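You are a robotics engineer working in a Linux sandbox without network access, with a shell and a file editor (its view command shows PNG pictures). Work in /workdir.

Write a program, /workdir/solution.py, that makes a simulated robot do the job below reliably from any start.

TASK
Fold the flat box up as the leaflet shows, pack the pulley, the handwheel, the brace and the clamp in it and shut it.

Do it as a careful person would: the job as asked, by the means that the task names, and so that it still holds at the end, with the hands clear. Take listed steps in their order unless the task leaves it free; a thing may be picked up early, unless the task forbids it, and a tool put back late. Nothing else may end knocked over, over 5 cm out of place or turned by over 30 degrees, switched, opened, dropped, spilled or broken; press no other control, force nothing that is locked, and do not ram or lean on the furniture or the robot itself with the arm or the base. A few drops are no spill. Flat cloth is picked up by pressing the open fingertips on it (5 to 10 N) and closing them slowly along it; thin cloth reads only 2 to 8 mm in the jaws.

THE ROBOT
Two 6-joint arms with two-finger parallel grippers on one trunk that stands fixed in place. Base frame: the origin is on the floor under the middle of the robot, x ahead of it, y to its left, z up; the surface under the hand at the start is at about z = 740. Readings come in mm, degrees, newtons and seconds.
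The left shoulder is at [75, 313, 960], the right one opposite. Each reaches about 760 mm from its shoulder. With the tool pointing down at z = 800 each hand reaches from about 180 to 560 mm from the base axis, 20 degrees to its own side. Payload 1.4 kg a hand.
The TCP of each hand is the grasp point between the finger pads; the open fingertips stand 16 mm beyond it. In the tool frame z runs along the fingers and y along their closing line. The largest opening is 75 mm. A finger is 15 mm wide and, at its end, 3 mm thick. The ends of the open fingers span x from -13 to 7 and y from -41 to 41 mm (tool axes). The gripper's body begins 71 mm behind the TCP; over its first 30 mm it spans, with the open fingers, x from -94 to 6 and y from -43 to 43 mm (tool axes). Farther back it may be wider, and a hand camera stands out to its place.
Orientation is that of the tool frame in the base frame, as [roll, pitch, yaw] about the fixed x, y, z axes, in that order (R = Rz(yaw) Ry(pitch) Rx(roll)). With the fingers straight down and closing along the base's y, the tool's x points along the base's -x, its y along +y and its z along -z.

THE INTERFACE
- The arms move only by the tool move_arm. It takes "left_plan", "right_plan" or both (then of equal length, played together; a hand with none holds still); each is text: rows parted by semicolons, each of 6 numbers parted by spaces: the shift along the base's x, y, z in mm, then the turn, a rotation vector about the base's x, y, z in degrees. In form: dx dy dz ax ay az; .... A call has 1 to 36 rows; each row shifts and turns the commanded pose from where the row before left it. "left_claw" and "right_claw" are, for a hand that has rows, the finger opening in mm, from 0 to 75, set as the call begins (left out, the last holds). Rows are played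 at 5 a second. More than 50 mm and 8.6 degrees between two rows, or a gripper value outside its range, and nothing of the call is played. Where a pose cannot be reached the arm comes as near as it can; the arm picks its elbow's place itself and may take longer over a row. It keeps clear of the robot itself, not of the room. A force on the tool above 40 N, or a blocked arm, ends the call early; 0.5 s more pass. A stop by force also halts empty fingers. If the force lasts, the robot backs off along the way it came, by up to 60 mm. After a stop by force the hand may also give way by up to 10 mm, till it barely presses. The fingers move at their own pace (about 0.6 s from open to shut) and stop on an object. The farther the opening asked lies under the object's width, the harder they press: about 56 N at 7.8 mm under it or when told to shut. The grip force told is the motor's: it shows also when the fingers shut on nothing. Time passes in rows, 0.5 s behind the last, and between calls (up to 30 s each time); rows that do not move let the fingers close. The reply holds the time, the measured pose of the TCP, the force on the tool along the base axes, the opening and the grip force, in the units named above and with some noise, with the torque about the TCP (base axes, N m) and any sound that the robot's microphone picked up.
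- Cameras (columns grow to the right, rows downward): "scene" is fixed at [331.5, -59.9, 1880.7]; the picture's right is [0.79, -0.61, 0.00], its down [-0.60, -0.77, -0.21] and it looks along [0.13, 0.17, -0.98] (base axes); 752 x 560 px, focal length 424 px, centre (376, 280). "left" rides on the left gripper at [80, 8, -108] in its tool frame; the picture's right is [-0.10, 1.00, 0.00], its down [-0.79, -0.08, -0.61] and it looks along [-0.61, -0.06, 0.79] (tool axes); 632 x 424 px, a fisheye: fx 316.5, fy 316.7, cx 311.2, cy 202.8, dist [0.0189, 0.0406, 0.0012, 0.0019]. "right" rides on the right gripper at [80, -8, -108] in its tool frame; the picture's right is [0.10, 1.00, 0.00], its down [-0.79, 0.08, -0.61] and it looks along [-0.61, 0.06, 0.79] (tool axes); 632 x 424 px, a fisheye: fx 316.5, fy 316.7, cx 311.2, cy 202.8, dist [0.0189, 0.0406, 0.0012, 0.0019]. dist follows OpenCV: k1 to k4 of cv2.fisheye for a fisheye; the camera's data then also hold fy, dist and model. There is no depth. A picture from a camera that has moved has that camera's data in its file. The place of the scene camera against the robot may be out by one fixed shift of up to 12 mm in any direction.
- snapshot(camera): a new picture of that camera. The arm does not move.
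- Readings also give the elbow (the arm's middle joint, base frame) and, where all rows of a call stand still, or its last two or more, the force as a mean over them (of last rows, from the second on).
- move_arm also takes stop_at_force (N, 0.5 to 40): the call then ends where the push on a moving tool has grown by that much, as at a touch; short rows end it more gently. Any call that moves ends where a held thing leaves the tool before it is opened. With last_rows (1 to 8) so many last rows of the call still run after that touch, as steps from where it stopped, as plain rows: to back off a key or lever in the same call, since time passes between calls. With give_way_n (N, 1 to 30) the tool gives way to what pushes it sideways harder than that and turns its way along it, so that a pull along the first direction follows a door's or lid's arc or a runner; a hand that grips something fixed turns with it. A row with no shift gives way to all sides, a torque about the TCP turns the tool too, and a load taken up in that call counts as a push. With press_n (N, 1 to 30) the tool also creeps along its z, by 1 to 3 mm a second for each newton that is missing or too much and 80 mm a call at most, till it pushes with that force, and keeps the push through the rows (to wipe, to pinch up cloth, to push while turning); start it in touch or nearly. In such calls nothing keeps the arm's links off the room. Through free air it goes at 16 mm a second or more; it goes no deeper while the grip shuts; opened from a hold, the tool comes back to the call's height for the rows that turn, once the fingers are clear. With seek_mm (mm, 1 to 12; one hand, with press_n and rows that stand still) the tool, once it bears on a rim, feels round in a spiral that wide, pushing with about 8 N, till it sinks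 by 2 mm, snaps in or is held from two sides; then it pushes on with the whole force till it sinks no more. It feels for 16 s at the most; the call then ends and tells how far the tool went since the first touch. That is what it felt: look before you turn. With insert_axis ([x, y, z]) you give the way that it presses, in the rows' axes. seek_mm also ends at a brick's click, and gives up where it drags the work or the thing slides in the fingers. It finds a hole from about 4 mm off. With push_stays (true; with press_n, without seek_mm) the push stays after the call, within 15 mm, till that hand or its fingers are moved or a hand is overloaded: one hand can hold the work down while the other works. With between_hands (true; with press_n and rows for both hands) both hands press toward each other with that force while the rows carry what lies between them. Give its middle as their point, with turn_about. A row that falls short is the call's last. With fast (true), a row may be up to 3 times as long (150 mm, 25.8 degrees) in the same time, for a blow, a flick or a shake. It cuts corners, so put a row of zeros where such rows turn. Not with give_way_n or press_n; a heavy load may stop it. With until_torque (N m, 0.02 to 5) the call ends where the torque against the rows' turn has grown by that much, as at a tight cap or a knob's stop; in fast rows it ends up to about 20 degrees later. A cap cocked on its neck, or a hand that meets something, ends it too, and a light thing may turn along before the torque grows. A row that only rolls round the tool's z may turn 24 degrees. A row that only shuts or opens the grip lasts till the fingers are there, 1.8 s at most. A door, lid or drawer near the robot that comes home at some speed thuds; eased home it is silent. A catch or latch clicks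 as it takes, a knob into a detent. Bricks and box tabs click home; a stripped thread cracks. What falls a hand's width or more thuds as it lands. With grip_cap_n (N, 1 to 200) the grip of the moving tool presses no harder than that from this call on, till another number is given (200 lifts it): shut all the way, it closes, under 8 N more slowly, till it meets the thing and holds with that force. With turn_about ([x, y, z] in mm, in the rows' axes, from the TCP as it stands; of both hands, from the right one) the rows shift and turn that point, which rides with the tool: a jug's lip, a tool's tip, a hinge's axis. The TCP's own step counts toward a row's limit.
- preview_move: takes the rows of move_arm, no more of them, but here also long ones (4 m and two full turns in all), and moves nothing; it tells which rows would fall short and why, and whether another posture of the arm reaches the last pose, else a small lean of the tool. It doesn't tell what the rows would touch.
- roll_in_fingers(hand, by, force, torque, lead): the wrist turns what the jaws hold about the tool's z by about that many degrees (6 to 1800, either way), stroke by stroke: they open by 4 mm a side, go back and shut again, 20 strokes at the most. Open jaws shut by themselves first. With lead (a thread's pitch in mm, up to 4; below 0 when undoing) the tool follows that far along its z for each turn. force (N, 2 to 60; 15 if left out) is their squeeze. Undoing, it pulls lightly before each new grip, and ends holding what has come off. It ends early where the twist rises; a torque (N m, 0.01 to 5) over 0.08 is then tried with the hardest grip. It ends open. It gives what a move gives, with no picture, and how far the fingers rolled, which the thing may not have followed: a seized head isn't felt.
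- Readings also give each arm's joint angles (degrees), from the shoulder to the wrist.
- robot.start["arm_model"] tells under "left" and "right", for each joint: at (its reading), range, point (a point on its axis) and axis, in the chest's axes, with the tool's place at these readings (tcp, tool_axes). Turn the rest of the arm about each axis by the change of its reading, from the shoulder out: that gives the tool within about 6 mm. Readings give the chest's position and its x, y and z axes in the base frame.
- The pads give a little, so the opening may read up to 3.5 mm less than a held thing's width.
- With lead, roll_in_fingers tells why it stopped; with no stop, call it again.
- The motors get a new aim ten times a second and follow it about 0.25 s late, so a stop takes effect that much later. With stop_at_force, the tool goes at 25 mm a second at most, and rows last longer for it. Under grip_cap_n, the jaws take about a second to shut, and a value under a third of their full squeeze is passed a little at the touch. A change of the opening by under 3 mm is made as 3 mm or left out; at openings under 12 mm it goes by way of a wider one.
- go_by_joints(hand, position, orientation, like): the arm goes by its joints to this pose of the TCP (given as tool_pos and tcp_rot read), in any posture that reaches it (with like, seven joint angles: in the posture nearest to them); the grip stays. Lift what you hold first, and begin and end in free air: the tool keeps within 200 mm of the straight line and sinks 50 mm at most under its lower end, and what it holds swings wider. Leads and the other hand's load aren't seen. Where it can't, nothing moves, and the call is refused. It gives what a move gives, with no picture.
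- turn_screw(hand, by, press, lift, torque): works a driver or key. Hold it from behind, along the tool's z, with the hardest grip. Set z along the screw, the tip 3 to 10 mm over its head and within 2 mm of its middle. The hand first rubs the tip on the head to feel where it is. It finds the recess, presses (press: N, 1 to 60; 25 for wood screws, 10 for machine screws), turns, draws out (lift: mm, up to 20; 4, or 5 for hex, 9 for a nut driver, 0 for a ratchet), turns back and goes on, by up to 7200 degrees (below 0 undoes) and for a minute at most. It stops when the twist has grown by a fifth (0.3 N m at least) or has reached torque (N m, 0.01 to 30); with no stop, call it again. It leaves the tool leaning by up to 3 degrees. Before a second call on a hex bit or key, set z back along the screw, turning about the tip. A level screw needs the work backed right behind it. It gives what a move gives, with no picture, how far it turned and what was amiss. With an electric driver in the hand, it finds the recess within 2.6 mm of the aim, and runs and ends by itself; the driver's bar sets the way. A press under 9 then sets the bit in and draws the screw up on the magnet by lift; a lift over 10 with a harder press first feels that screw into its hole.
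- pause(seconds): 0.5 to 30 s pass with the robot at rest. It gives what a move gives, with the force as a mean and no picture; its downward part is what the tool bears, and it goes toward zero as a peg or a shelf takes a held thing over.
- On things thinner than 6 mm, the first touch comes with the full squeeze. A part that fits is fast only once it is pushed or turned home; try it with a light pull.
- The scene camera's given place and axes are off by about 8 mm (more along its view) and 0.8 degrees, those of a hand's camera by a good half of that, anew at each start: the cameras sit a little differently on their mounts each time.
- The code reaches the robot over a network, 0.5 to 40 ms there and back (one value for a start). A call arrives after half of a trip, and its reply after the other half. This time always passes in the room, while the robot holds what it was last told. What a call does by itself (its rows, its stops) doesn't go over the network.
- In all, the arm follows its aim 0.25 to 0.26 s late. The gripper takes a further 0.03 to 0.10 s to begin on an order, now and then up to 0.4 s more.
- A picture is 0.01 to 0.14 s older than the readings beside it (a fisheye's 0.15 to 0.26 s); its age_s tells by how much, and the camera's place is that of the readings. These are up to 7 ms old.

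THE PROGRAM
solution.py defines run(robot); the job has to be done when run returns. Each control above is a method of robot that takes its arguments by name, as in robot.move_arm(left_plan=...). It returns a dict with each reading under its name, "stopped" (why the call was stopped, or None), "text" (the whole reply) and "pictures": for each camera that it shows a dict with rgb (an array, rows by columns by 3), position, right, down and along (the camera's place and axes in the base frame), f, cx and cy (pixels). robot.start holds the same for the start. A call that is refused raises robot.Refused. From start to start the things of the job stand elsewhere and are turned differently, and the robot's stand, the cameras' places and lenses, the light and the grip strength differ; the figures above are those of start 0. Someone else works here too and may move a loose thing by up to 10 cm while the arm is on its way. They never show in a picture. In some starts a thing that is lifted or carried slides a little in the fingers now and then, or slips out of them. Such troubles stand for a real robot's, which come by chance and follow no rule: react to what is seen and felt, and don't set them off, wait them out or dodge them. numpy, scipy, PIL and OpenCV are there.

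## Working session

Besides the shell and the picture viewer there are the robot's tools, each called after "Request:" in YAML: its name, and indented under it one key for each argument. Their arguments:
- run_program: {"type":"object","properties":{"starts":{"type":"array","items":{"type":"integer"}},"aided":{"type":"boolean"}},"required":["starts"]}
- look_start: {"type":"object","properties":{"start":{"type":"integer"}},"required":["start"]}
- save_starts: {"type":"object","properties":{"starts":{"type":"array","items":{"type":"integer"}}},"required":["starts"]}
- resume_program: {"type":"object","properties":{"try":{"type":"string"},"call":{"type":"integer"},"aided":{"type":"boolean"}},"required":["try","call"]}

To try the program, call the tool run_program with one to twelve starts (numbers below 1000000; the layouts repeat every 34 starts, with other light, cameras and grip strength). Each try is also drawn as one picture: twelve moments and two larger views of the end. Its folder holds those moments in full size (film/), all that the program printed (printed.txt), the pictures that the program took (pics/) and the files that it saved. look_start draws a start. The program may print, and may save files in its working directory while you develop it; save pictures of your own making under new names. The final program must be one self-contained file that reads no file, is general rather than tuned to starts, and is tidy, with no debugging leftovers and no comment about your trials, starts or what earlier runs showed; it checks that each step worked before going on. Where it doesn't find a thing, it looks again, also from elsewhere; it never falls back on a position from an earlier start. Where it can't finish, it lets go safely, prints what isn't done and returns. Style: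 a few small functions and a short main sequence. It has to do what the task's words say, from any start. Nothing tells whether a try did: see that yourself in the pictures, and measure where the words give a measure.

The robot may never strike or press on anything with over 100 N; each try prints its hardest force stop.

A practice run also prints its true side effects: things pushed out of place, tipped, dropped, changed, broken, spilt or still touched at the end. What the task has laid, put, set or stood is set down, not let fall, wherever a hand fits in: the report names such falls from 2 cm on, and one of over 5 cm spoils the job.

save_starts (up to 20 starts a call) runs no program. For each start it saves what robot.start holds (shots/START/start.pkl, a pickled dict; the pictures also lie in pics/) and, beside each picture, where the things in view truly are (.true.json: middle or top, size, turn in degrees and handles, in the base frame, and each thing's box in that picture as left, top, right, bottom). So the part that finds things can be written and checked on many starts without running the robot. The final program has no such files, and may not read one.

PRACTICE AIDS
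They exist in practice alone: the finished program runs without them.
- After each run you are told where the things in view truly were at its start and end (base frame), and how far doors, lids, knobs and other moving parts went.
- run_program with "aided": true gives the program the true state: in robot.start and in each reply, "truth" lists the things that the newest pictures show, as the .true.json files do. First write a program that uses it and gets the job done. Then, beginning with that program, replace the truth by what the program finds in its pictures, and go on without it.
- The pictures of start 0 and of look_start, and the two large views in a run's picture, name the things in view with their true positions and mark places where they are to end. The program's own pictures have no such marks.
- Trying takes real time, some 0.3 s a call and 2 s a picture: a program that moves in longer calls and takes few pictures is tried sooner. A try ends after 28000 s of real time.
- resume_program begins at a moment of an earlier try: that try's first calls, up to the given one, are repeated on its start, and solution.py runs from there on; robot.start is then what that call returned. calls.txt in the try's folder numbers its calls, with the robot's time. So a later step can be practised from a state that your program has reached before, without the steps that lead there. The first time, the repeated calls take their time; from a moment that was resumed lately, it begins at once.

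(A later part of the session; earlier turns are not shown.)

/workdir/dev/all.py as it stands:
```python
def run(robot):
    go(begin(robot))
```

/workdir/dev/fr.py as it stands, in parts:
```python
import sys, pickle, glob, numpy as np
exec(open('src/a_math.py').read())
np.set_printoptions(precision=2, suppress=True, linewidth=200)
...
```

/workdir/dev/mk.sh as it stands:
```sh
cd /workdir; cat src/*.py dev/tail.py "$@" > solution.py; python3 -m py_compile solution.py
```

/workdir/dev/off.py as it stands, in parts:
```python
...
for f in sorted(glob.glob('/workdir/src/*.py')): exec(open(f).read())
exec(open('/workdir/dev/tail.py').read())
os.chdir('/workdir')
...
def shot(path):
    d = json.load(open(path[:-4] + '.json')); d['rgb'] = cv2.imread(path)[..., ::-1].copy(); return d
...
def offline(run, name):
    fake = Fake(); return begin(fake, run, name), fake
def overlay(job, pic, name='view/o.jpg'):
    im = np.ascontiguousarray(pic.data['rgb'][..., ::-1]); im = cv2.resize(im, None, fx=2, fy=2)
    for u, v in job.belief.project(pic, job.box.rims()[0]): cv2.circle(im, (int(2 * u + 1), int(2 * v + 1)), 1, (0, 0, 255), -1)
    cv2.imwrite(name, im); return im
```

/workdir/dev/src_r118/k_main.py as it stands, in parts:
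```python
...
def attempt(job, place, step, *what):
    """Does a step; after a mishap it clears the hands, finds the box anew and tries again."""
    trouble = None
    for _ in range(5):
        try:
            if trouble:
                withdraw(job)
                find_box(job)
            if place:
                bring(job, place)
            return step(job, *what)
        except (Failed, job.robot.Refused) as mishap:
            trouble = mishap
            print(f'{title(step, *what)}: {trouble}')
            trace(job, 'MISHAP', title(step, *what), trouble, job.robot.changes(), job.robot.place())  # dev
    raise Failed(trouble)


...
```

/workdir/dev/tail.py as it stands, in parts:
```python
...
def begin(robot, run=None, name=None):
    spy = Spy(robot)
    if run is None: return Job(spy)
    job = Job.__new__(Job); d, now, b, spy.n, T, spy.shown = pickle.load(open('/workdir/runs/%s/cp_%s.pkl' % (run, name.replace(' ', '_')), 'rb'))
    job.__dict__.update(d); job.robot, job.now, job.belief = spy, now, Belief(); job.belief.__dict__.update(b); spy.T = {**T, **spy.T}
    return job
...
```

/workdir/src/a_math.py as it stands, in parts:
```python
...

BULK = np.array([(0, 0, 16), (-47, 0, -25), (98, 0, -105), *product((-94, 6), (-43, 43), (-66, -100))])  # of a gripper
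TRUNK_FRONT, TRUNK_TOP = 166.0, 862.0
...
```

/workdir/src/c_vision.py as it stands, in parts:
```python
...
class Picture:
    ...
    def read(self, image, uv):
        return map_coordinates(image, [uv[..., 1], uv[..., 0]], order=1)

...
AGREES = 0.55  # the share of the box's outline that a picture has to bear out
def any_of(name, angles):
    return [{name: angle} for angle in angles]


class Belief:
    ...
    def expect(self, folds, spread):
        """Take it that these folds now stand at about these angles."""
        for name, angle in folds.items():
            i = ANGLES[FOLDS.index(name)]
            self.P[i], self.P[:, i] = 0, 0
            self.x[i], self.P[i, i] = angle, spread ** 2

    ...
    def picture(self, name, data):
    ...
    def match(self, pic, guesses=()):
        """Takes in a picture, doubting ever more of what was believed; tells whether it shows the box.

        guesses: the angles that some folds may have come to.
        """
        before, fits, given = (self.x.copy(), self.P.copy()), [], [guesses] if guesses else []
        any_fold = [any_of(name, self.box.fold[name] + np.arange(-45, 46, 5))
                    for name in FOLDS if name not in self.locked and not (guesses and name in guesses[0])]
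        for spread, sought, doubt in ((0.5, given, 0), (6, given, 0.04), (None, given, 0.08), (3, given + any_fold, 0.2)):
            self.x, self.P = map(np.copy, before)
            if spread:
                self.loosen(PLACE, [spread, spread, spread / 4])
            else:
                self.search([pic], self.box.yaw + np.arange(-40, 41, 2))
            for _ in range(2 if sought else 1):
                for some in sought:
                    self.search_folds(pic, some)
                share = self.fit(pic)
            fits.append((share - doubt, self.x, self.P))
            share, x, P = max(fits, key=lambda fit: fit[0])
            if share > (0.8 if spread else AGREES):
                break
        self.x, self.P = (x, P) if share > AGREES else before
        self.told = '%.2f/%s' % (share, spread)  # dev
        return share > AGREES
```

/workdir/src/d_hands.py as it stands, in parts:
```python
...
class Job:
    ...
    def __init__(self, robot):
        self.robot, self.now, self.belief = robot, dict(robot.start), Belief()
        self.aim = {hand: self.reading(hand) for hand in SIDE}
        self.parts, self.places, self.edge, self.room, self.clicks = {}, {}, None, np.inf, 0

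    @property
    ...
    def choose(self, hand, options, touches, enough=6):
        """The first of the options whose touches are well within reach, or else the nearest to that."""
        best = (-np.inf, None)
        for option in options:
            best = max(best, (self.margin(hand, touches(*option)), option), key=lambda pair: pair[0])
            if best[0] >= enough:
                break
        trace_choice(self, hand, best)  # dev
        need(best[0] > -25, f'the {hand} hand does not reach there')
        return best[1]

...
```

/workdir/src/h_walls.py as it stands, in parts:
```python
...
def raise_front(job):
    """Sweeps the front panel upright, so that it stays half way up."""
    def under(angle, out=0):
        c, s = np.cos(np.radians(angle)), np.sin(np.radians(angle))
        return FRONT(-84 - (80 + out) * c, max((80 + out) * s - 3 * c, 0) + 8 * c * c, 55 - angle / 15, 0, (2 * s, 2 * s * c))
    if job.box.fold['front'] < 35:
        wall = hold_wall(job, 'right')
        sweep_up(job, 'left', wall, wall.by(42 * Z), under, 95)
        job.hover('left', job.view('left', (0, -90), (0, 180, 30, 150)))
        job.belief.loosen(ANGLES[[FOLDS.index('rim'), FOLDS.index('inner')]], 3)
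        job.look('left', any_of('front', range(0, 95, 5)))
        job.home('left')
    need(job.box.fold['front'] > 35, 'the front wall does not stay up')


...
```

```bash
cd /workdir; python3 - <<'E'
def sub(path, a, b):
    s=open(path).read(); assert s.count(a)==1, (path, a, s.count(a)); open(path,'w').write(s.replace(a,b))
sub('src/a_math.py','(98, 0, -105)','(110, 0, -105)')
sub('src/c_vision.py','if share > (0.8 if spread else AGREES):','if share > 0.8:')
sub('src/h_walls.py',"any_of('front', range(0, 95, 5))","any_of('front', range(0, 61, 5))")
sub('src/d_hands.py',"if best[0] >= enough:","if best[0] >= enough + 4 * self.mishaps:")
sub('src/d_hands.py',"""self.parts, self.places, self.edge, self.room, self.clicks = {}, {}, None, np.inf, 0
""","""self.parts, self.places, self.edge, self.room = {}, {}, None, np.inf
        self.clicks, self.mishaps = 0, 0
""")
sub('src/d_hands.py','''"""The first of the options whose touches are well within reach, or else the nearest to that."""''','''"""The first of the options whose touches are well within reach (more so after a mishap), or the nearest to that."""''')
sub('src/k_main.py',"    for _ in range(5):\n        try:","    for job.mishaps in range(5):\n        try:")
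sub('dev/tail.py',"    job.__dict__.update(d);","    job.mishaps = 0; job.__dict__.update(d);")
E
for k in 0 1 2 3; do python3 dev/c1.py $k 18 9 1; done; python3 dev/dry.py 'range(34)' '.' '[(0,0,0)]' | grep -B1 "^  "
cat > /tmp/v.py <<'E'
exec(open('/workdir/dev/off.py').read())
job,f=offline('122_start324','raise front'); pic=job.belief.picture('left',shot('runs/122_start324/pics/287_left.png')); a=overlay(job,pic)
job.belief.expect({'front':51},1); b=overlay(job,pic); cv2.imwrite('view/o.jpg',cv2.resize(np.hstack([a,b]),None,fx=.6,fy=.6))
E
grep -n "snapshot" runs/122_start324/calls.txt | sed -n 25,40p
```

```text
18 r[ 365 -337  180] m8 r18/48 | r[ 363 -201  179] m11 r15/15 | l[ 421 -262  139] m8 r18/44 | l[ 433 -224  111] m27 r16/16 | l[ 402 -259  152] m28 r16/68 | l[ 361 -200  179] m11 r20/20
9 r[ 367 -311  179] m5 r23/58 | r[ 357 -165  180] m11 r18/18 | l[ 441 -192  116] m4 r20/21 | l[ 361 -163  180] m7 r20/20
1 r[ 369 -279  181] m4 r20/48 | r[ 364 -153  180] m7 r17/17 | l[ 443 -187  118] m11 r19/19 | l[ 365 -152  180] m16 r14/29
18 r[ 361 -333  180] m8 r11/48 | r[ 358 -202  180] m11 r15/15 | l[ 423 -260  140] m10 r17/45 | l[ 438 -224  111] m27 r16/16 | l[ 408 -257  152] m27 r17/68 | l[ 357 -204  180] m11 r20/20
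9 r[ 356 -317  179] m5 r7/58 | r[ 358 -163  180] m7 r18/18 | l[ 450 -195  116] m5 r19/21 | l[ 366 -162  180] m7 r18/20
1 r[ 365 -279  179] m4 r33/48 | r[ 359 -158  179] m9 r17/17 | l[ 444 -191  115] m7 r19/19 | l[ 361 -153  180] m7 r18/29
18 r[ 357 -330  181] m8 r23/48 | r[ 359 -201  180] m11 r15/15 | l[ 421 -257  139] m10 r17/45 | l[ 439 -226  112] m27 r16/16 | l[ 399 -256  152] m27 r18/72 | l[ 360 -206  180] m8 r20/20
9 r[ 361 -309  182] m5 r15/58 | r[ 355 -169  178] m7 r18/18 | l[ 447 -191  117] m4 r21/21 | l[ 362 -163  180] m7 r20/20
1 r[ 363 -275  181] m4 r15/48 | r[ 357 -159  179] m7 r17/17 | l[ 447 -192  117] m5 r19/19 | l[ 354 -152  181] m7 r19/29
18 r[ 363 -337  179] m8 r38/48 | r[ 353 -204  179] m12 r15/15 | l[ 431 -261  138] m10 r22/47 | l[ 439 -226  111] m27 r16/16 | l[ 398 -249  152] m23 r17/63 | l[ 362 -204  180] m14 r20/20
9 r[ 364 -310  181] m5 r14/58 | r[ 359 -164  181] m7 r18/18 | l[ 441 -192  117] m5 r19/21 | l[ 361 -163  180] m12 r20/20
1 r[ 359 -275  180] m4 r17/48 | r[ 358 -159  180] m8 r17/17 | l[ 444 -187  117] m5 r19/19 | l[ 360 -152  179] m13 r15/29
layout 1
    fold wing near wing [ 445 -192  116] bend/r 0body
--
layout 8
    fold wing near wing [ 445 -192  116] bend/r 0body
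layout 9
    fold wing near wing [ 445 -192  116] bend/r 0body
149:149 348.8 s snapshot
152:152 357.7 s snapshot
159:159 368.4 s snapshot
163:163 383.0 s snapshot
167:167 391.9 s snapshot
179:179 437.8 s snapshot
183:183 447.6 s snapshot
195:195 493.8 s snapshot
199:199 504.5 s snapshot
211:211 551.2 s snapshot
215:215 558.2 s snapshot
226:226 598.9 s snapshot
231:231 609.7 s snapshot
243:243 642.3 s snapshot
247:247 654.6 s snapshot
254:254 667.7 s snapshot
```

```bash
cd /workdir; sh dev/mk.sh dev/all.py; cat dev/sum.py | head -30; python3 dev/sum.py 122 | cut -c1-250
```

```text
import sys, glob, re, ast
# summary of runs: python3 dev/sum.py 094 [more]
for pat in sys.argv[1:]:
  for d in sorted(glob.glob('/workdir/runs/%s*' % pat)):
    try: L = open(d + '/log.txt').read().split('\n')
    except Exception: print(d, 'no log'); continue
    last = [l for l in L if '==' in l][-1:] or ['']
    t = re.search(r't=(\d+)', last[0]); F = re.search(r'\{.*\}', last[0])
    F = ' '.join('%s=%d' % (''.join(w[0] for w in k.split()) if ' ' in k else k, v) for k, v in ast.literal_eval(F[0]).items()) if F else ''
    print(d.split('/')[-1], 'DONE' if any('ALL DONE' in l for l in L) else 'NOT DONE', t and t[1], F)
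    for i, l in enumerate(L):
        if re.search('MISHAP|FAILED|STOP', l): print('    ', l[:170])
        if 'CRASH' in l: print('\n'.join(L[i:][-5:]))
122_start222 NOT DONE 901 front=89 rim=90 inner=89 back=40 lid=9 flap=-8 ns=90 fs=89 nfe=90 ffe=90 nbe=91 fbe=90
     276 roll_front STOP stopped in row 1 (left hand): the held thing left the tool; the comman 
     277 roll_front STOP stopped in row 4 (left hand): the held thing left the tool; the comman 
     278 roll_front STOP stopped in row 4 (left hand): the held thing left the tool; the comman 
     279 roll_front STOP stopped in row 4 (left hand): the held thing left the tool; the comman 
     280 roll_front STOP stopped in row 3 (left hand): the held thing left the tool; the comman 
     282 roll_front STOP stopped in row 3 (left hand): the held thing left the tool; the comman 
     327 hold_wall STOP  ["left hand out of reach, approached as far as the arm can: row 3 (row 3: the arm would meet the robot's body; s"]
     328 hold_wall STOP  ["left hand out of reach, approached as far as the arm can: row 1 (row 1: the arm would meet the robot's body; s"]
     328 MISHAP fold wing far wing the wall is not in the fingers  [ 366. -197. -180.]
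     335 hold_wall STOP  ["left hand out of reach, approached as far as the arm can: row 3 (row 3: the arm would meet the robot's body; s"]
     336 hold_wall STOP  ["left hand out of reach, approached as far as the arm can: row 1 (row 1: the arm would meet the robot's body; s"]
     336 MISHAP fold wing far wing the wall is not in the fingers  [ 364.7 -190.5  179.1]
     343 hold_wall STOP  ["left hand out of reach, approached as far as the arm can: row 1 (row 1: the arm would meet the robot's body; s"]
     344 hold_wall STOP  ["left hand out of reach, approached as far as the arm can: row 1 (row 1: the arm would meet the robot's body; s"]
     344 MISHAP fold wing far wing the wall is not in the fingers  [ 364.7 -190.5  179.1]
     351 hold_wall STOP  ["left hand out of reach, approached as far as the arm can: row 1 (row 1: the arm would meet the robot's body; s"]
     352 hold_wall STOP  ["left hand out of reach, approached as far as the arm can: row 1 (row 1: the arm would meet the robot's body; s"]
     352 MISHAP fold wing far wing the wall is not in the fingers  [ 364.7 -190.5  179.1]
     359 hold_wall STOP  ["left hand out of reach, approached as far as the arm can: row 1 (row 1: the arm would meet the robot's body; s"]
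     360 hold_wall STOP  ["left hand out of reach, approached as far as the arm can: row 1 (row 1: the arm would meet the robot's body; s"]
     360 MISHAP fold wing far wing the wall is not in the fingers  [ 364.7 -190.5  179.1]
     360 FAILED the wall is not in the fingers
122_start315 DONE 1183 front=89 rim=90 inner=89 back=88 lid=95 flap=85 ns=90 fs=90 nw=90 fw=90 nfe=90 ffe=90 nbe=89 fbe=89
122_start324 NOT DONE 844 front=40 ns=90 fs=79 nfe=86 ffe=86 nbe=88 fbe=90
     262 MISHAP roll front the box is not as expected  [ 366.1 -209.1  178. ]
     275 MISHAP roll front the box is not as expected  [ 366.6 -214.   178.3]
     288 MISHAP roll front the box is not as expected  [ 367.1 -213.9  178.5]
     301 MISHAP roll front the box is not as expected  [ 367.4 -213.   178.3]
     314 MISHAP roll front the box is not as expected  [ 367.1 -212.1  178.7]
     314 FAILED the box is not as expected
122_start341 DONE 1242 front=89 rim=91 inner=88 back=88 lid=94 flap=86 ns=90 fs=90 nw=90 fw=91 nfe=90 ffe=90 nbe=90 fbe=90
     282 roll_front STOP stopped in row 3 (left hand): the held thing left the tool; the comman 
122_start358 DONE 1261 front=89 rim=90 inner=89 back=88 lid=95 flap=85 ns=90 fs=90 nw=89 fw=91 nfe=90 ffe=90 nbe=89 fbe=89
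122_start363 DONE 1181 front=89 rim=90 inner=89 back=88 lid=95 flap=85 ns=90 fs=90 nw=90 fw=90 nfe=90 ffe=90 nbe=90 fbe=90
     265 roll_front STOP stopped in row 3 (left hand): the held thing left the tool; the comman 
122_start364 DONE 1219 front=89 rim=89 inner=90 back=88 lid=95 flap=85 ns=90 fs=90 nw=90 fw=90 nfe=90 ffe=90 nbe=90 fbe=90
     261 roll_front STOP stopped in row 3 (left hand): the held thing left the tool; the comman 
     389 MISHAP pack pulley the pulley is not in the fingers  [393. -76. 180.]
122_start365 DONE 1251 front=89 rim=90 inner=89 back=88 lid=95 flap=85 ns=90 fs=90 nw=90 fw=90 nfe=90 ffe=90 nbe=90 fbe=90
122_start366 DONE 1198 front=89 rim=89 inner=90 back=88 lid=95 flap=85 ns=90 fs=90 nw=90 fw=90 nfe=90 ffe=90 nbe=90 fbe=90
122_start367 DONE 1205 front=89 rim=90 inner=89 back=88 lid=95 flap=85 ns=90 fs=90 nw=90 fw=91 nfe=90 ffe=90 nbe=90 fbe=90
122_start368 DONE 1167 front=89 rim=90 inner=89 back=88 lid=95 flap=85 ns=90 fs=90 nw=90 fw=91 nfe=90 ffe=90 nbe=90 fbe=90
     259 roll_front STOP stopped in row 1 (left hand): the held thing left the tool; the comman 
     261 roll_front STOP stopped in row 2 (left hand): the held thing left the tool; the comman 
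122_start392 NOT DONE 898 front=89 rim=89 inner=90 back=41 lid=10 flap=-14 ns=90 fs=89 nfe=90 ffe=90 nbe=91 fbe=90
     321 hold_wall STOP  ["left hand out of reach, approached as far as the arm can: row 3 (row 3: the arm would meet the robot's body; s"]
     322 hold_wall STOP  ["left hand out of reach, approached as far as the arm can: row 1 (row 1: the arm would meet the robot's body; s"]
     322 MISHAP fold wing far wing the wall is not in the fingers  [ 366. -196.  179.]
     329 hold_wall STOP  ["left hand out of reach, approached as far as the arm can: row 1 (row 1: the arm would meet the robot's body; s"]
     330 hold_wall STOP  ["left hand out of reach, approached as far as the arm can: row 1 (row 1: the arm would meet the robot's body; s"]
     330 MISHAP fold wing far wing the wall is not in the fingers  [ 365.7 -187.   177. ]
     337 hold_wall STOP  ["left hand out of reach, approached as far as the arm can: row 1 (row 1: the arm would meet the robot's body; s"]
     338 hold_wall STOP  ["left hand out of reach, approached as far as the arm can: row 1 (row 1: the arm would meet the robot's body; s"]
     338 MISHAP fold wing far wing the wall is not in the fingers  [ 365.7 -187.   177. ]
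     345 hold_wall STOP  ["left hand out of reach, approached as far as the arm can: row 1 (row 1: the arm would meet the robot's body; s"]
     346 hold_wall STOP  ["left hand out of reach, approached as far as the arm can: row 1 (row 1: the arm would meet the robot's body; s"]
     346 MISHAP fold wing far wing the wall is not in the fingers  [ 365.7 -187.   177. ]
     353 hold_wall STOP  ["left hand out of reach, approached as far as the arm can: row 1 (row 1: the arm would meet the robot's body; s"]
     354 hold_wall STOP  ["left hand out of reach, approached as far as the arm can: row 1 (row 1: the arm would meet the robot's body; s"]
     354 MISHAP fold wing far wing the wall is not in the fingers  [ 365.7 -187.   177. ]
     354 FAILED the wall is not in the fingers
```

Request:
run_program:
  starts: [324,222,392,1004,1038,995,987,994,1008,992,990,999]
  aided: true

```text
start 324: the program ran to its end; ended at 1252 s after 533 calls; force stops 0; side effects: none; picture: runs/123_start324/film.png
truly, at the start (base frame, mm): flat box middle [517.0, -354.0, 741.0], turned -161.0 degrees; pulley middle [380.0, 63.0, 753.0], turned -113.0 degrees; flat box inside top [517.0, -355.0, 743.0], turned -161.0 degrees; handwheel middle [350.0, -8.0, 753.0], turned -103.0 degrees; brace middle [452.0, 33.0, 753.0], turned -121.0 degrees; clamp middle [422.0, -39.0, 753.0], turned -88.0 degrees; flat box right front ear middle [366.0, -290.0, 741.0], turned to -0.0 degrees (shut 90.0, open 0.0); flat box inner wall middle [462.0, -201.0, 741.0], turned to -0.0 degrees (shut 90.0, open 0.0); flat box wall top middle [471.0, -226.0, 741.0], turned to -0.0 degrees (shut 90.0, open 0.0); flat box front wall middle [480.0, -252.0, 741.0], turned to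 -0.0 degrees (shut 90.0, open 0.0); order tray middle [401.0, 12.0, 745.0], turned -113.0 degrees; flat box right side middle [403.0, -394.0, 741.0], turned to 0.0 degrees (shut 90.0, open 0.0); fan carrier middle [636.0, 439.0, 764.0], turned 0.0 degrees; flat box left front ear middle [594.0, -210.0, 741.0], turned to -0.0 degrees (shut 90.0, open 0.0)
truly, at the end (base frame, mm): flat box middle [363.0, -201.0, 741.0], turned 178.0 degrees; flat box inside top [363.0, -203.0, 743.0], turned 178.0 degrees; brace middle [319.0, -185.0, 752.0], turned 180.0 degrees; clamp middle [405.0, -176.0, 752.0], turned -70.0 degrees; flat box right back ear middle [291.0, -280.0, 766.0], turned to 89.5 degrees (shut 90.0, open 0.0); flat box back wall middle [361.0, -285.0, 766.0], turned to 89.2 degrees (shut 90.0, open 0.0); flat box right lid wing middle [271.0, -202.0, 768.0], turned to 89.5 degrees (shut 90.0, open 0.0); flat box right side middle [267.0, -198.0, 766.0], turned to 89.5 degrees (shut 90.0, open 0.0); flat box lid middle [363.0, -207.0, 786.0], turned to 93.2 degrees (shut 90.0, open 0.0); flat box left side middle [460.0, -204.0, 766.0], turned to 89.5 degrees (shut 90.0, open 0.0); flat box wall top middle [366.0, -120.0, 790.0], turned to 89.7 degrees (shut 90.0, open 0.0); flat box lid flap middle [366.0, -128.0, 763.0], turned to 86.8 degrees (shut 90.0, open 0.0); flat box inner wall middle [366.0, -124.0, 766.0], turned to 89.4 degrees (shut 90.0, open 0.0); fan carrier middle [636.0, 439.0, 764.0], turned 0.0 degrees; flat box front wall middle [366.0, -117.0, 766.0], turned to 89.4 degrees (shut 90.0, open 0.0); folded teal t-shirt middle [461.0, -841.0, 771.0], turned -89.0 degrees
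truly, parts that move: flat box right front ear turns from 90 (shut) to 0 (open) degrees: -0 at the start, -1.3 to 145.1 on the way, 89.6 at the end; flat box inner wall turns from 90 (shut) to 0 (open) degrees: -0 at the start, -0 to 111.2 on the way, 89.4 at the end; flat box wall top turns from 90 (shut) to 0 (open) degrees: -0 at the start, -0.2 to 97.1 on the way, 89.7 at the end; flat box front wall turns from 90 (shut) to 0 (open) degrees: -0 at the start, -0.1 to 90.8 on the way, 89.4 at the end; flat box right side turns from 90 (shut) to 0 (open) degrees: 0 at the start, 0 to 134.9 on the way, 89.5 at the end; flat box left front ear turns from 90 (shut) to 0 (open) degrees: -0 at the start, -1.5 to 145.2 on the way, 89.6 at the end; flat box right back ear turns from 90 (shut) to 0 (open) degrees: 0 at the start, -1.3 to 153.7 on the way, 89.5 at the end; flat box right lid wing turns from 90 (shut) to 0 (open) degrees: 0 at the start, -0.2 to 150.8 on the way, 89.5 at the end

start 222: the program ran to its end; ended at 1276 s after 539 calls; force stops 0; side effects: none; picture: runs/123_start222/film.png
truly, at the start (base frame, mm): flat box middle [517.0, -354.0, 741.0], turned -161.0 degrees; pulley middle [380.0, 63.0, 753.0], turned -113.0 degrees; flat box inside top [517.0, -355.0, 743.0], turned -161.0 degrees; handwheel middle [350.0, -8.0, 753.0], turned -103.0 degrees; brace middle [452.0, 33.0, 753.0], turned -121.0 degrees; clamp middle [422.0, -39.0, 753.0], turned -88.0 degrees; flat box right front ear middle [366.0, -290.0, 741.0], turned to -0.0 degrees (shut 90.0, open 0.0); order tray middle [401.0, 12.0, 745.0], turned -113.0 degrees; flat box inner wall middle [462.0, -201.0, 741.0], turned to -0.0 degrees (shut 90.0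, open 0.0); flat box wall top middle [471.0, -226.0, 741.0], turned to -0.0 degrees (shut 90.0, open 0.0); flat box front wall middle [480.0, -252.0, 741.0], turned to -0.0 degrees (shut 90.0, open 0.0); flat box right side middle [403.0, -394.0, 741.0], turned to 0.0 degrees (shut 90.0, open 0.0); flat box left front ear middle [594.0, -210.0, 741.0], turned to -0.0 degrees (shut 90.0, open 0.0); flat box right back ear middle [439.0, -495.0, 741.0], turned to 0.0 degrees (shut 90.0, open 0.0)
truly, at the end (base frame, mm): flat box middle [362.0, -200.0, 741.0], turned 179.0 degrees; pulley middle [407.0, -229.0, 752.0], turned -142.0 degrees; flat box inside top [362.0, -202.0, 743.0], turned 179.0 degrees; handwheel middle [324.0, -233.0, 752.0], turned -151.0 degrees; brace middle [321.0, -183.0, 752.0], turned 177.0 degrees; clamp middle [408.0, -178.0, 752.0], turned -72.0 degrees; flat box right back ear middle [292.0, -281.0, 766.0], turned to 89.4 degrees (shut 90.0, open 0.0); flat box back wall middle [361.0, -285.0, 766.0], turned to 87.8 degrees (shut 90.0, open 0.0); flat box right lid wing middle [270.0, -204.0, 768.0], turned to 90.0 degrees (shut 90.0, open 0.0); flat box right side middle [266.0, -199.0, 766.0], turned to 89.6 degrees (shut 90.0, open 0.0); flat box lid middle [362.0, -207.0, 786.0], turned to 94.6 degrees (shut 90.0, open 0.0); flat box left side middle [459.0, -201.0, 766.0], turned to 89.6 degrees (shut 90.0, open 0.0); flat box wall top middle [363.0, -119.0, 789.0], turned to 91.0 degrees (shut 90.0, open 0.0); flat box lid flap middle [363.0, -127.0, 763.0], turned to 85.2 degrees (shut 90.0, open 0.0); flat box inner wall middle [363.0, -123.0, 766.0], turned to 88.2 degrees (shut 90.0, open 0.0); fan carrier middle [636.0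, 439.0, 764.0], turned 0.0 degrees
truly, parts that move: flat box right front ear turns from 90 (shut) to 0 (open) degrees: -0 at the start, -1.6 to 145.4 on the way, 89.6 at the end; flat box inner wall turns from 90 (shut) to 0 (open) degrees: -0 at the start, -0 to 108.4 on the way, 88.2 at the end; flat box wall top turns from 90 (shut) to 0 (open) degrees: -0 at the start, -0.3 to 98.2 on the way, 91 at the end; flat box front wall turns from 90 (shut) to 0 (open) degrees: -0 at the start, -0.3 to 90.7 on the way, 89.4 at the end; flat box right side turns from 90 (shut) to 0 (open) degrees: 0 at the start, 0 to 135.1 on the way, 89.6 at the end; flat box left front ear turns from 90 (shut) to 0 (open) degrees: -0 at the start, -3.8 to 145.7 on the way, 89.6 at the end; flat box right back ear turns from 90 (shut) to 0 (open) degrees: 0 at the start, -1.6 to 153.5 on the way, 89.4 at the end; flat box right lid wing turns from 90 (shut) to 0 (open) degrees: 0 at the start, -0.4 to 151.8 on the way, 90 at the end

start 392: the program ran to its end; ended at 1323 s after 558 calls; force stops 0; side effects: none; picture: runs/123_start392/film.png
truly, at the start (base frame, mm): flat box middle [517.0, -354.0, 741.0], turned -161.0 degrees; pulley middle [380.0, 63.0, 753.0], turned -113.0 degrees; flat box inside top [517.0, -355.0, 743.0], turned -161.0 degrees; handwheel middle [350.0, -8.0, 753.0], turned -103.0 degrees; brace middle [452.0, 33.0, 753.0], turned -121.0 degrees; clamp middle [422.0, -39.0, 753.0], turned -88.0 degrees; flat box right front ear middle [366.0, -290.0, 741.0], turned to -0.0 degrees (shut 90.0, open 0.0); flat box inner wall middle [462.0, -201.0, 741.0], turned to -0.0 degrees (shut 90.0, open 0.0); flat box wall top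 middle [471.0, -226.0, 741.0], turned to -0.0 degrees (shut 90.0, open 0.0); flat box front wall middle [480.0, -252.0, 741.0], turned to -0.0 degrees (shut 90.0, open 0.0); flat box right side middle [403.0, -394.0, 741.0], turned to 0.0 degrees (shut 90.0, open 0.0); order tray middle [401.0, 12.0, 745.0], turned -113.0 degrees; fan carrier middle [636.0, 439.0, 764.0], turned 0.0 degrees; flat box left front ear middle [594.0, -210.0, 741.0], turned to -0.0 degrees (shut 90.0, open 0.0); flat box right back ear middle [439.0, -495.0, 741.0], turned to 0.0 degrees (shut 90.0, open 0.0)
truly, at the end (base frame, mm): flat box middle [364.0, -207.0, 741.0], turned 179.0 degrees; flat box inside top [364.0, -209.0, 743.0], turned 179.0 degrees; brace middle [322.0, -191.0, 752.0], turned 179.0 degrees; clamp middle [406.0, -182.0, 752.0], turned -71.0 degrees; flat box right back ear middle [293.0, -287.0, 766.0], turned to 89.4 degrees (shut 90.0, open 0.0); flat box back wall middle [363.0, -292.0, 766.0], turned to 87.5 degrees (shut 90.0, open 0.0); flat box right lid wing middle [271.0, -211.0, 768.0], turned to 89.6 degrees (shut 90.0, open 0.0); flat box right side middle [267.0, -206.0, 766.0], turned to 89.7 degrees (shut 90.0, open 0.0); flat box lid middle [364.0, -214.0, 786.0], turned to 94.9 degrees (shut 90.0, open 0.0); flat box left side middle [460.0, -208.0, 766.0], turned to 89.7 degrees (shut 90.0, open 0.0); flat box wall top middle [365.0, -126.0, 790.0], turned to 90.2 degrees (shut 90.0, open 0.0); flat box lid flap middle [365.0, -134.0, 763.0], turned to 84.8 degrees (shut 90.0, open 0.0); flat box inner wall middle [365.0, -130.0, 766.0], turned to 89.0 degrees (shut 90.0, open 0.0); flat box front wall middle [365.0, -123.0, 766.0], turned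 to 89.4 degrees (shut 90.0, open 0.0); fan carrier middle [636.0, 439.0, 764.0], turned 0.0 degrees; folded teal t-shirt middle [461.0, -841.0, 771.0], turned -89.0 degrees
truly, parts that move: flat box right front ear turns from 90 (shut) to 0 (open) degrees: -0 at the start, -2.4 to 145.7 on the way, 89.6 at the end; flat box inner wall turns from 90 (shut) to 0 (open) degrees: -0 at the start, -0 to 108.9 on the way, 89 at the end; flat box wall top turns from 90 (shut) to 0 (open) degrees: -0 at the start, -0.3 to 97.6 on the way, 90.2 at the end; flat box front wall turns from 90 (shut) to 0 (open) degrees: -0 at the start, -0.1 to 90.7 on the way, 89.4 at the end; flat box right side turns from 90 (shut) to 0 (open) degrees: 0 at the start, 0 to 135.6 on the way, 89.7 at the end; flat box left front ear turns from 90 (shut) to 0 (open) degrees: -0 at the start, -7.7 to 145.3 on the way, 89.6 at the end; flat box right back ear turns from 90 (shut) to 0 (open) degrees: 0 at the start, -2.3 to 153.5 on the way, 89.4 at the end; flat box right lid wing turns from 90 (shut) to 0 (open) degrees: 0 at the start, 0 to 152 on the way, 89.6 at the end
pack clamp: the clamp is not in the fingers

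start 1004: the program ran to its end; ended at 1275 s after 534 calls; force stops 0; side effects: none; picture: runs/123_start1004/film.png
truly, at the start (base frame, mm): flat box middle [517.0, -354.0, 741.0], turned -161.0 degrees; pulley middle [380.0, 63.0, 753.0], turned -113.0 degrees; flat box inside top [517.0, -355.0, 743.0], turned -161.0 degrees; handwheel middle [350.0, -8.0, 753.0], turned -103.0 degrees; brace middle [452.0, 33.0, 753.0], turned -121.0 degrees; clamp middle [422.0, -39.0, 753.0], turned -88.0 degrees; flat box right front ear middle [366.0, -290.0, 741.0], turned to -0.0 degrees (shut 90.0, open 0.0); flat box right side middle [403.0, -394.0, 741.0], turned to 0.0 degrees (shut 90.0, open 0.0); flat box inner wall middle [462.0, -201.0, 741.0], turned to -0.0 degrees (shut 90.0, open 0.0); flat box wall top middle [471.0, -226.0, 741.0], turned to -0.0 degrees (shut 90.0, open 0.0); flat box front wall middle [480.0, -252.0, 741.0], turned to -0.0 degrees (shut 90.0, open 0.0); flat box right back ear middle [439.0, -495.0, 741.0], turned to 0.0 degrees (shut 90.0, open 0.0); order tray middle [401.0, 12.0, 745.0], turned -113.0 degrees; fan carrier middle [636.0, 439.0, 764.0], turned 0.0 degrees; flat box left front ear middle [594.0, -210.0, 741.0], turned to -0.0 degrees (shut 90.0, open 0.0); flat box back wall middle [553.0, -456.0, 741.0], turned to -0.0 degrees (shut 90.0, open 0.0)
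truly, at the end (base frame, mm): flat box middle [367.0, -199.0, 741.0], turned 179.0 degrees; flat box inside top [367.0, -201.0, 743.0], turned 179.0 degrees; brace middle [326.0, -183.0, 752.0], turned 178.0 degrees; clamp middle [411.0, -176.0, 752.0], turned -70.0 degrees; flat box right back ear middle [296.0, -278.0, 766.0], turned to 89.5 degrees (shut 90.0, open 0.0); flat box back wall middle [365.0, -283.0, 766.0], turned to 88.7 degrees (shut 90.0, open 0.0); flat box right lid wing middle [275.0, -201.0, 768.0], turned to 89.6 degrees (shut 90.0, open 0.0); flat box right side middle [271.0, -197.0, 766.0], turned to 89.5 degrees (shut 90.0, open 0.0); flat box lid middle [367.0, -205.0, 786.0], turned to 93.7 degrees (shut 90.0, open 0.0); flat box left side middle [464.0, -201.0, 766.0], turned to 89.5 degrees (shut 90.0, open 0.0); flat box wall top middle [369.0, -118.0, 790.0], turned to 90.1 degrees (shut 90.0, open 0.0); flat box lid flap middle [369.0, -126.0, 763.0], turned to 86.2 degrees (shut 90.0, open 0.0); flat box inner wall middle [369.0, -122.0, 766.0], turned to 89.0 degrees (shut 90.0, open 0.0); fan carrier middle [636.0, 439.0, 764.0], turned 0.0 degrees; flat box front wall middle [369.0, -115.0, 766.0], turned to 89.4 degrees (shut 90.0, open 0.0); folded teal t-shirt middle [461.0, -841.0, 771.0], turned -89.0 degrees
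truly, parts that move: flat box right front ear turns from 90 (shut) to 0 (open) degrees: -0 at the start, -0.8 to 145.4 on the way, 89.6 at the end; flat box right side turns from 90 (shut) to 0 (open) degrees: 0 at the start, 0 to 134.6 on the way, 89.5 at the end; flat box inner wall turns from 90 (shut) to 0 (open) degrees: -0 at the start, -0 to 111.4 on the way, 89 at the end; flat box wall top turns from 90 (shut) to 0 (open) degrees: -0 at the start, -0.2 to 97.6 on the way, 90.1 at the end; flat box front wall turns from 90 (shut) to 0 (open) degrees: -0 at the start, -0.1 to 90.7 on the way, 89.4 at the end; flat box right back ear turns from 90 (shut) to 0 (open) degrees: 0 at the start, -0.8 to 152.9 on the way, 89.5 at the end; flat box left front ear turns from 90 (shut) to 0 (open) degrees: -0 at the start, -2.9 to 145.6 on the way, 89.6 at the end; flat box back wall turns from 90 (shut) to 0 (open) degrees: -0 at the start, -1 to 90.5 on the way, 88.7 at the end

start 1038: the program ran to its end; ended at 1358 s after 572 calls; force stops 0; side effects: none; picture: runs/123_start1038/film.png
truly, at the start (base frame, mm): flat box middle [517.0, -354.0, 741.0], turned -161.0 degrees; pulley middle [380.0, 63.0, 753.0], turned -113.0 degrees; flat box inside top [517.0, -355.0, 743.0], turned -161.0 degrees; handwheel middle [350.0, -8.0, 753.0], turned -103.0 degrees; brace middle [452.0, 33.0, 753.0], turned -121.0 degrees; clamp middle [422.0, -39.0, 753.0], turned -88.0 degrees; flat box right front ear middle [366.0, -290.0, 741.0], turned to -0.0 degrees (shut 90.0, open 0.0); flat box inner wall middle [462.0, -201.0, 741.0], turned to -0.0 degrees (shut 90.0, open 0.0); flat box wall top middle [471.0, -226.0, 741.0], turned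 to -0.0 degrees (shut 90.0, open 0.0); flat box front wall middle [480.0, -252.0, 741.0], turned to -0.0 degrees (shut 90.0, open 0.0); flat box right side middle [403.0, -394.0, 741.0], turned to 0.0 degrees (shut 90.0, open 0.0); order tray middle [401.0, 12.0, 745.0], turned -113.0 degrees; fan carrier middle [636.0, 439.0, 764.0], turned 0.0 degrees; flat box left front ear middle [594.0, -210.0, 741.0], turned to -0.0 degrees (shut 90.0, open 0.0); flat box right back ear middle [439.0, -495.0, 741.0], turned to 0.0 degrees (shut 90.0, open 0.0)
truly, at the end (base frame, mm): flat box middle [363.0, -196.0, 741.0], turned 180.0 degrees; flat box inside top [363.0, -198.0, 743.0], turned 180.0 degrees; brace middle [322.0, -177.0, 752.0], turned 178.0 degrees; clamp middle [407.0, -171.0, 752.0], turned -72.0 degrees; flat box right back ear middle [293.0, -277.0, 766.0], turned to 89.4 degrees (shut 90.0, open 0.0); flat box back wall middle [363.0, -281.0, 766.0], turned to 87.5 degrees (shut 90.0, open 0.0); flat box right lid wing middle [271.0, -200.0, 768.0], turned to 89.9 degrees (shut 90.0, open 0.0); flat box right side middle [266.0, -196.0, 766.0], turned to 89.6 degrees (shut 90.0, open 0.0); flat box lid middle [363.0, -203.0, 786.0], turned to 94.9 degrees (shut 90.0, open 0.0); flat box left side middle [460.0, -196.0, 766.0], turned to 89.6 degrees (shut 90.0, open 0.0); flat box wall top middle [363.0, -115.0, 790.0], turned to 89.7 degrees (shut 90.0, open 0.0); flat box lid flap middle [363.0, -123.0, 763.0], turned to 84.8 degrees (shut 90.0, open 0.0); flat box inner wall middle [363.0, -119.0, 766.0], turned to 89.5 degrees (shut 90.0, open 0.0); fan carrier middle [636.0, 439.0, 764.0], turned 0.0 degrees; flat box front wall middle [363.0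, -111.0, 766.0], turned to 89.4 degrees (shut 90.0, open 0.0); folded teal t-shirt middle [461.0, -841.0, 771.0], turned -89.0 degrees
truly, parts that move: flat box right front ear turns from 90 (shut) to 0 (open) degrees: -0 at the start, -0.7 to 145.7 on the way, 89.6 at the end; flat box inner wall turns from 90 (shut) to 0 (open) degrees: -0 at the start, -0 to 107.3 on the way, 89.5 at the end; flat box wall top turns from 90 (shut) to 0 (open) degrees: -0 at the start, -0.3 to 96.9 on the way, 89.7 at the end; flat box front wall turns from 90 (shut) to 0 (open) degrees: -0 at the start, -0.4 to 90.7 on the way, 89.4 at the end; flat box right side turns from 90 (shut) to 0 (open) degrees: 0 at the start, 0 to 134.5 on the way, 89.6 at the end; flat box left front ear turns from 90 (shut) to 0 (open) degrees: -0 at the start, -3.8 to 145.7 on the way, 89.6 at the end; flat box right back ear turns from 90 (shut) to 0 (open) degrees: 0 at the start, -0.7 to 153.5 on the way, 89.4 at the end; flat box right lid wing turns from 90 (shut) to 0 (open) degrees: 0 at the start, 0 to 151.4 on the way, 89.9 at the end

start 995: the program ran to its end; ended at 1231 s after 512 calls; force stops 0; side effects: none; picture: runs/123_start995/film.png
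truly, at the start (base frame, mm): flat box middle [413.0, -262.0, 741.0], turned -170.0 degrees; pulley middle [440.0, -6.0, 753.0], turned 12.0 degrees; flat box inside top [413.0, -264.0, 743.0], turned -170.0 degrees; handwheel middle [517.0, 11.0, 753.0], turned 22.0 degrees; brace middle [424.0, 70.0, 753.0], turned 4.0 degrees; clamp middle [500.0, 87.0, 753.0], turned 37.0 degrees; fan carrier middle [536.0, 439.0, 764.0], turned 0.0 degrees; flat box right side middle [294.0, -283.0, 741.0], turned to 0.0 degrees (shut 90.0, open 0.0); flat box right front ear middle [276.0, -174.0, 741.0], turned to -0.0 degrees (shut 90.0, open 0.0); flat box front wall middle [395.0, -156.0, 741.0], turned to -0.0 degrees (shut 90.0, open 0.0); flat box wall top middle [390.0, -129.0, 741.0], turned to -0.0 degrees (shut 90.0, open 0.0); flat box inner wall middle [386.0, -102.0, 741.0], turned to 0.0 degrees (shut 90.0, open 0.0); flat box right back ear middle [312.0, -389.0, 741.0], turned to 0.0 degrees (shut 90.0, open 0.0); flat box back wall middle [431.0, -369.0, 741.0], turned to -0.0 degrees (shut 90.0, open 0.0); flat box left side middle [532.0, -242.0, 741.0], turned to 0.0 degrees (shut 90.0, open 0.0); flat box left front ear middle [513.0, -134.0, 741.0], turned to -0.0 degrees (shut 90.0, open 0.0)
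truly, at the end (base frame, mm): flat box middle [365.0, -161.0, 741.0], turned 179.0 degrees; flat box inside top [365.0, -163.0, 743.0], turned 179.0 degrees; brace middle [323.0, -143.0, 752.0], turned -90.0 degrees; clamp middle [409.0, -136.0, 752.0], turned -90.0 degrees; flat box right back ear middle [294.0, -241.0, 766.0], turned to 89.7 degrees (shut 90.0, open 0.0); flat box back wall middle [364.0, -246.0, 766.0], turned to 87.7 degrees (shut 90.0, open 0.0); fan carrier middle [536.0, 439.0, 764.0], turned 0.0 degrees; flat box right lid wing middle [273.0, -164.0, 768.0], turned to 90.5 degrees (shut 90.0, open 0.0); flat box right side middle [269.0, -159.0, 766.0], turned to 89.6 degrees (shut 90.0, open 0.0); flat box lid middle [365.0, -168.0, 786.0], turned to 94.6 degrees (shut 90.0, open 0.0); folded teal t-shirt middle [361.0, -841.0, 771.0], turned -89.0 degrees; folded teal t-shirt middle [369.0, -837.0, 750.0], turned -91.0 degrees; flat box left side middle [462.0, -162.0, 766.0], turned to 89.6 degrees (shut 90.0, open 0.0)
truly, parts that move: flat box right side turns from 90 (shut) to 0 (open) degrees: 0 at the start, 0 to 145.6 on the way, 89.6 at the end; flat box right front ear turns from 90 (shut) to 0 (open) degrees: -0 at the start, -26.3 to 145.3 on the way, 89.6 at the end; flat box front wall turns from 90 (shut) to 0 (open) degrees: -0 at the start, -0 to 90.7 on the way, 89.4 at the end; flat box wall top turns from 90 (shut) to 0 (open) degrees: -0 at the start, -0.2 to 97.2 on the way, 90.8 at the end; flat box inner wall turns from 90 (shut) to 0 (open) degrees: 0 at the start, 0 to 107.1 on the way, 88.4 at the end; flat box right back ear turns from 90 (shut) to 0 (open) degrees: 0 at the start, -26.2 to 153.9 on the way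, 89.7 at the end; flat box back wall turns from 90 (shut) to 0 (open) degrees: -0 at the start, -1.3 to 90.5 on the way, 87.7 at the end; flat box left side turns from 90 (shut) to 0 (open) degrees: 0 at the start, 0 to 136.1 on the way, 89.6 at the end

start 987: the program ran to its end; ended at 1261 s after 525 calls; force stops 0; side effects: none; picture: runs/123_start987/film.png
truly, at the start (base frame, mm): flat box middle [436.0, -255.0, 741.0], turned -149.0 degrees; pulley middle [416.0, 106.0, 753.0], turned -110.0 degrees; flat box inside top [437.0, -256.0, 743.0], turned -149.0 degrees; handwheel middle [389.0, 33.0, 753.0], turned -100.0 degrees; brace middle [489.0, 79.0, 753.0], turned -118.0 degrees; clamp middle [462.0, 6.0, 753.0], turned -85.0 degrees; flat box right front ear middle [276.0, -222.0, 741.0], turned to -0.0 degrees (shut 90.0, open 0.0); flat box wall top middle [367.0, -138.0, 741.0], turned to -0.0 degrees (shut 90.0, open 0.0); flat box inner wall middle [353.0, -115.0, 741.0], turned to 0.0 degrees (shut 90.0, open 0.0); flat box front wall middle [381.0, -162.0, 741.0], turned to -0.0 degrees (shut 90.0, open 0.0); flat box right side middle [333.0, -317.0, 741.0], turned to 0.0 degrees (shut 90.0, open 0.0); flat box left front ear middle [483.0, -99.0, 741.0], turned to -0.0 degrees (shut 90.0, open 0.0); flat box right back ear middle [388.0, -409.0, 741.0], turned to 0.0 degrees (shut 90.0, open 0.0); flat box left side middle [540.0, -193.0, 741.0], turned to 0.0 degrees (shut 90.0, open 0.0); flat box back wall middle [492.0, -348.0, 741.0], turned to -0.0 degrees (shut 90.0, open 0.0); order tray middle [439.0, 56.0, 745.0], turned -110.0 degrees
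truly, at the end (base frame, mm): flat box middle [362.0, -149.0, 741.0], turned 179.0 degrees; flat box inside top [362.0, -151.0, 743.0], turned 179.0 degrees; handwheel middle [320.0, -179.0, 752.0], turned -150.0 degrees; brace middle [318.0, -135.0, 752.0], turned -180.0 degrees; clamp middle [405.0, -125.0, 752.0], turned -69.0 degrees; flat box right back ear middle [292.0, -230.0, 766.0], turned to 89.6 degrees (shut 90.0, open 0.0); flat box back wall middle [362.0, -234.0, 766.0], turned to 88.3 degrees (shut 90.0, open 0.0); flat box right lid wing middle [270.0, -153.0, 768.0], turned to 90.0 degrees (shut 90.0, open 0.0); flat box right side middle [266.0, -148.0, 766.0], turned to 89.7 degrees (shut 90.0, open 0.0); flat box lid middle [362.0, -156.0, 786.0], turned to 94.1 degrees (shut 90.0, open 0.0); fan carrier middle [636.0, 439.0, 764.0], turned 0.0 degrees; flat box left lid wing middle [454.0, -155.0, 768.0], turned to 90.3 degrees (shut 90.0, open 0.0); flat box left side middle [459.0, -151.0, 766.0], turned to 89.6 degrees (shut 90.0, open 0.0); folded teal t-shirt middle [461.0, -841.0, 771.0], turned -89.0 degrees; folded teal t-shirt middle [469.0, -837.0, 750.0], turned -91.0 degrees
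truly, parts that move: flat box right front ear turns from 90 (shut) to 0 (open) degrees: -0 at the start, -2.3 to 145.5 on the way, 89.6 at the end; flat box wall top turns from 90 (shut) to 0 (open) degrees: -0 at the start, -0.3 to 97.3 on the way, 90.8 at the end; flat box inner wall turns from 90 (shut) to 0 (open) degrees: 0 at the start, 0 to 110.8 on the way, 88.4 at the end; flat box front wall turns from 90 (shut) to 0 (open) degrees: -0 at the start, -0 to 90.7 on the way, 89.4 at the end; flat box right side turns from 90 (shut) to 0 (open) degrees: 0 at the start, 0 to 135.5 on the way, 89.7 at the end; flat box left front ear turns from 90 (shut) to 0 (open) degrees: -0 at the start, -0.9 to 145.6 on the way, 89.6 at the end; flat box right back ear turns from 90 (shut) to 0 (open) degrees: 0 at the start, -2.3 to 153.7 on the way, 89.6 at the end; flat box left side turns from 90 (shut) to 0 (open) degrees: 0 at the start, 0 to 134.7 on the way, 89.6 at the end

start 994: the program ran to its end; ended at 1249 s after 531 calls; force stops 0; side effects: none; picture: runs/123_start994/film.png
truly, at the start (base frame, mm): flat box middle [408.0, -309.0, 742.0], turned -145.0 degrees; pulley middle [529.0, 67.0, 753.0], turned 156.0 degrees; flat box inside top [409.0, -310.0, 743.0], turned -145.0 degrees; handwheel middle [457.0, 98.0, 753.0], turned 166.0 degrees; brace middle [497.0, -4.0, 753.0], turned 148.0 degrees; clamp middle [426.0, 27.0, 753.0], turned -179.0 degrees; flat box front wall middle [346.0, -220.0, 742.0], turned to 0.0 degrees (shut 90.0, open 0.0); flat box wall top middle [330.0, -197.0, 742.0], turned to -0.0 degrees (shut 90.0, open 0.0); flat box right side middle [309.0, -378.0, 742.0], turned to 0.0 degrees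 (shut 90.0, open 0.0); flat box inner wall middle [315.0, -175.0, 742.0], turned to -0.0 degrees (shut 90.0, open 0.0); flat box right front ear middle [246.0, -287.0, 741.0], turned to 0.0 degrees (shut 90.0, open 0.0); flat box left side middle [507.0, -240.0, 742.0], turned to 0.0 degrees (shut 90.0, open 0.0); flat box left front ear middle [444.0, -150.0, 742.0], turned to 0.0 degrees (shut 90.0, open 0.0); flat box back wall middle [470.0, -397.0, 742.0], turned to -0.0 degrees (shut 90.0, open 0.0); flat box right back ear middle [371.0, -466.0, 742.0], turned to -0.0 degrees (shut 90.0, open 0.0); flat box left back ear middle [568.0, -328.0, 743.0], turned to 2.2 degrees (shut 90.0, open 0.0)
truly, at the end (base frame, mm): flat box middle [368.0, -158.0, 741.0], turned 178.0 degrees; flat box inside top [368.0, -160.0, 743.0], turned 178.0 degrees; brace middle [328.0, -119.0, 752.0], turned 88.0 degrees; clamp middle [413.0, -133.0, 752.0], turned 109.0 degrees; flat box right back ear middle [295.0, -236.0, 766.0], turned to 89.5 degrees (shut 90.0, open 0.0); flat box back wall middle [364.0, -243.0, 766.0], turned to 88.3 degrees (shut 90.0, open 0.0); fan carrier middle [536.0, 439.0, 764.0], turned 0.0 degrees; flat box right lid wing middle [276.0, -158.0, 768.0], turned to 90.0 degrees (shut 90.0, open 0.0); flat box right side middle [271.0, -154.0, 766.0], turned to 89.6 degrees (shut 90.0, open 0.0); flat box lid middle [367.0, -164.0, 786.0], turned to 94.1 degrees (shut 90.0, open 0.0); folded teal t-shirt middle [361.0, -841.0, 771.0], turned -89.0 degrees; folded teal t-shirt middle [369.0, -837.0, 750.0], turned -91.0 degrees; flat box left side middle [464.0, -162.0, 766.0], turned to 89.6 degrees (shut 90.0, open 0.0)
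truly, parts that move: flat box front wall turns from 90 (shut) to 0 (open) degrees: 0 at the start, -0.1 to 90.7 on the way, 89.4 at the end; flat box wall top turns from 90 (shut) to 0 (open) degrees: -0 at the start, -0.3 to 97.3 on the way, 89.2 at the end; flat box right side turns from 90 (shut) to 0 (open) degrees: 0 at the start, 0 to 139.1 on the way, 89.6 at the end; flat box inner wall turns from 90 (shut) to 0 (open) degrees: -0 at the start, -0 to 110.9 on the way, 90 at the end; flat box right front ear turns from 90 (shut) to 0 (open) degrees: 0 at the start, -9.6 to 145.6 on the way, 89.6 at the end; flat box left side turns from 90 (shut) to 0 (open) degrees: 0 at the start, 0 to 137.6 on the way, 89.6 at the end; flat box left front ear turns from 90 (shut) to 0 (open) degrees: 0 at the start, -6.5 to 145.5 on the way, 89.6 at the end; flat box back wall turns from 90 (shut) to 0 (open) degrees: -0 at the start, -0.7 to 90.5 on the way, 88.3 at the end

start 1008: the program ran to its end; ended at 1214 s after 506 calls; force stops 0; side effects: none; picture: runs/123_start1008/film.png
truly, at the start (base frame, mm): flat box middle [325.0, -260.0, 741.0], turned 166.0 degrees; pulley middle [354.0, 127.0, 753.0], turned -176.0 degrees; flat box inside top [324.0, -262.0, 743.0], turned 166.0 degrees; handwheel middle [276.0, 121.0, 753.0], turned -166.0 degrees; brace middle [359.0, 49.0, 753.0], turned 176.0 degrees; clamp middle [281.0, 44.0, 753.0], turned -151.0 degrees; order tray middle [318.0, 85.0, 745.0], turned -176.0 degrees; flat box left side middle [442.0, -289.0, 741.0], turned to 0.0 degrees (shut 90.0, open 0.0); flat box back wall middle [299.0, -365.0, 741.0], turned to -0.0 degrees (shut 90.0, open 0.0); flat box front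 wall middle [351.0, -155.0, 741.0], turned to -0.0 degrees (shut 90.0, open 0.0); flat box inner wall middle [363.0, -102.0, 741.0], turned to 0.0 degrees (shut 90.0, open 0.0); flat box wall top middle [357.0, -128.0, 741.0], turned to -0.0 degrees (shut 90.0, open 0.0); flat box right side middle [208.0, -231.0, 741.0], turned to 0.0 degrees (shut 90.0, open 0.0); flat box left back ear middle [416.0, -393.0, 741.0], turned to 0.0 degrees (shut 90.0, open 0.0); flat box left front ear middle [468.0, -182.0, 741.0], turned to -0.0 degrees (shut 90.0, open 0.0); flat box right back ear middle [182.0, -336.0, 741.0], turned to 0.0 degrees (shut 90.0, open 0.0)
truly, at the end (base frame, mm): flat box middle [371.0, -124.0, 741.0], turned 178.0 degrees; pulley middle [411.0, -156.0, 752.0], turned 120.0 degrees; flat box inside top [371.0, -125.0, 743.0], turned 178.0 degrees; handwheel middle [327.0, -152.0, 752.0], turned 156.0 degrees; brace middle [323.0, -105.0, 752.0], turned 178.0 degrees; clamp middle [412.0, -97.0, 752.0], turned -92.0 degrees; fan carrier middle [536.0, 489.0, 764.0], turned 0.0 degrees; flat box right back ear middle [299.0, -203.0, 766.0], turned to 89.6 degrees (shut 90.0, open 0.0); flat box back wall middle [369.0, -209.0, 766.0], turned to 87.5 degrees (shut 90.0, open 0.0); folded teal t-shirt middle [361.0, -791.0, 771.0], turned -89.0 degrees; folded teal t-shirt middle [369.0, -787.0, 750.0], turned -91.0 degrees; flat box right lid wing middle [279.0, -126.0, 768.0], turned to 90.1 degrees (shut 90.0, open 0.0); flat box lid middle [371.0, -131.0, 786.0], turned to 94.8 degrees (shut 90.0, open 0.0); flat box right side middle [275.0, -121.0, 766.0], turned to 89.6 degrees (shut 90.0, open 0.0); order tray middle [318.0, 85.0, 745.0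], turned -176.0 degrees
truly, parts that move: flat box left side turns from 90 (shut) to 0 (open) degrees: 0 at the start, 0 to 135.4 on the way, 89.6 at the end; flat box back wall turns from 90 (shut) to 0 (open) degrees: -0 at the start, -0.8 to 90.5 on the way, 87.5 at the end; flat box front wall turns from 90 (shut) to 0 (open) degrees: -0 at the start, -0.3 to 90.7 on the way, 89.4 at the end; flat box inner wall turns from 90 (shut) to 0 (open) degrees: 0 at the start, 0 to 108.7 on the way, 93.1 at the end; flat box wall top turns from 90 (shut) to 0 (open) degrees: -0 at the start, -0.2 to 96.1 on the way, 86 at the end; flat box right side turns from 90 (shut) to 0 (open) degrees: 0 at the start, 0 to 138.4 on the way, 89.6 at the end; flat box left back ear turns from 90 (shut) to 0 (open) degrees: 0 at the start, -2 to 153.2 on the way, 89.6 at the end; flat box left front ear turns from 90 (shut) to 0 (open) degrees: -0 at the start, -2.1 to 145.7 on the way, 89.6 at the end

start 992: the program ran to its end; ended at 1185 s after 491 calls; force stops 0; side effects: none; picture: runs/123_start992/film.png
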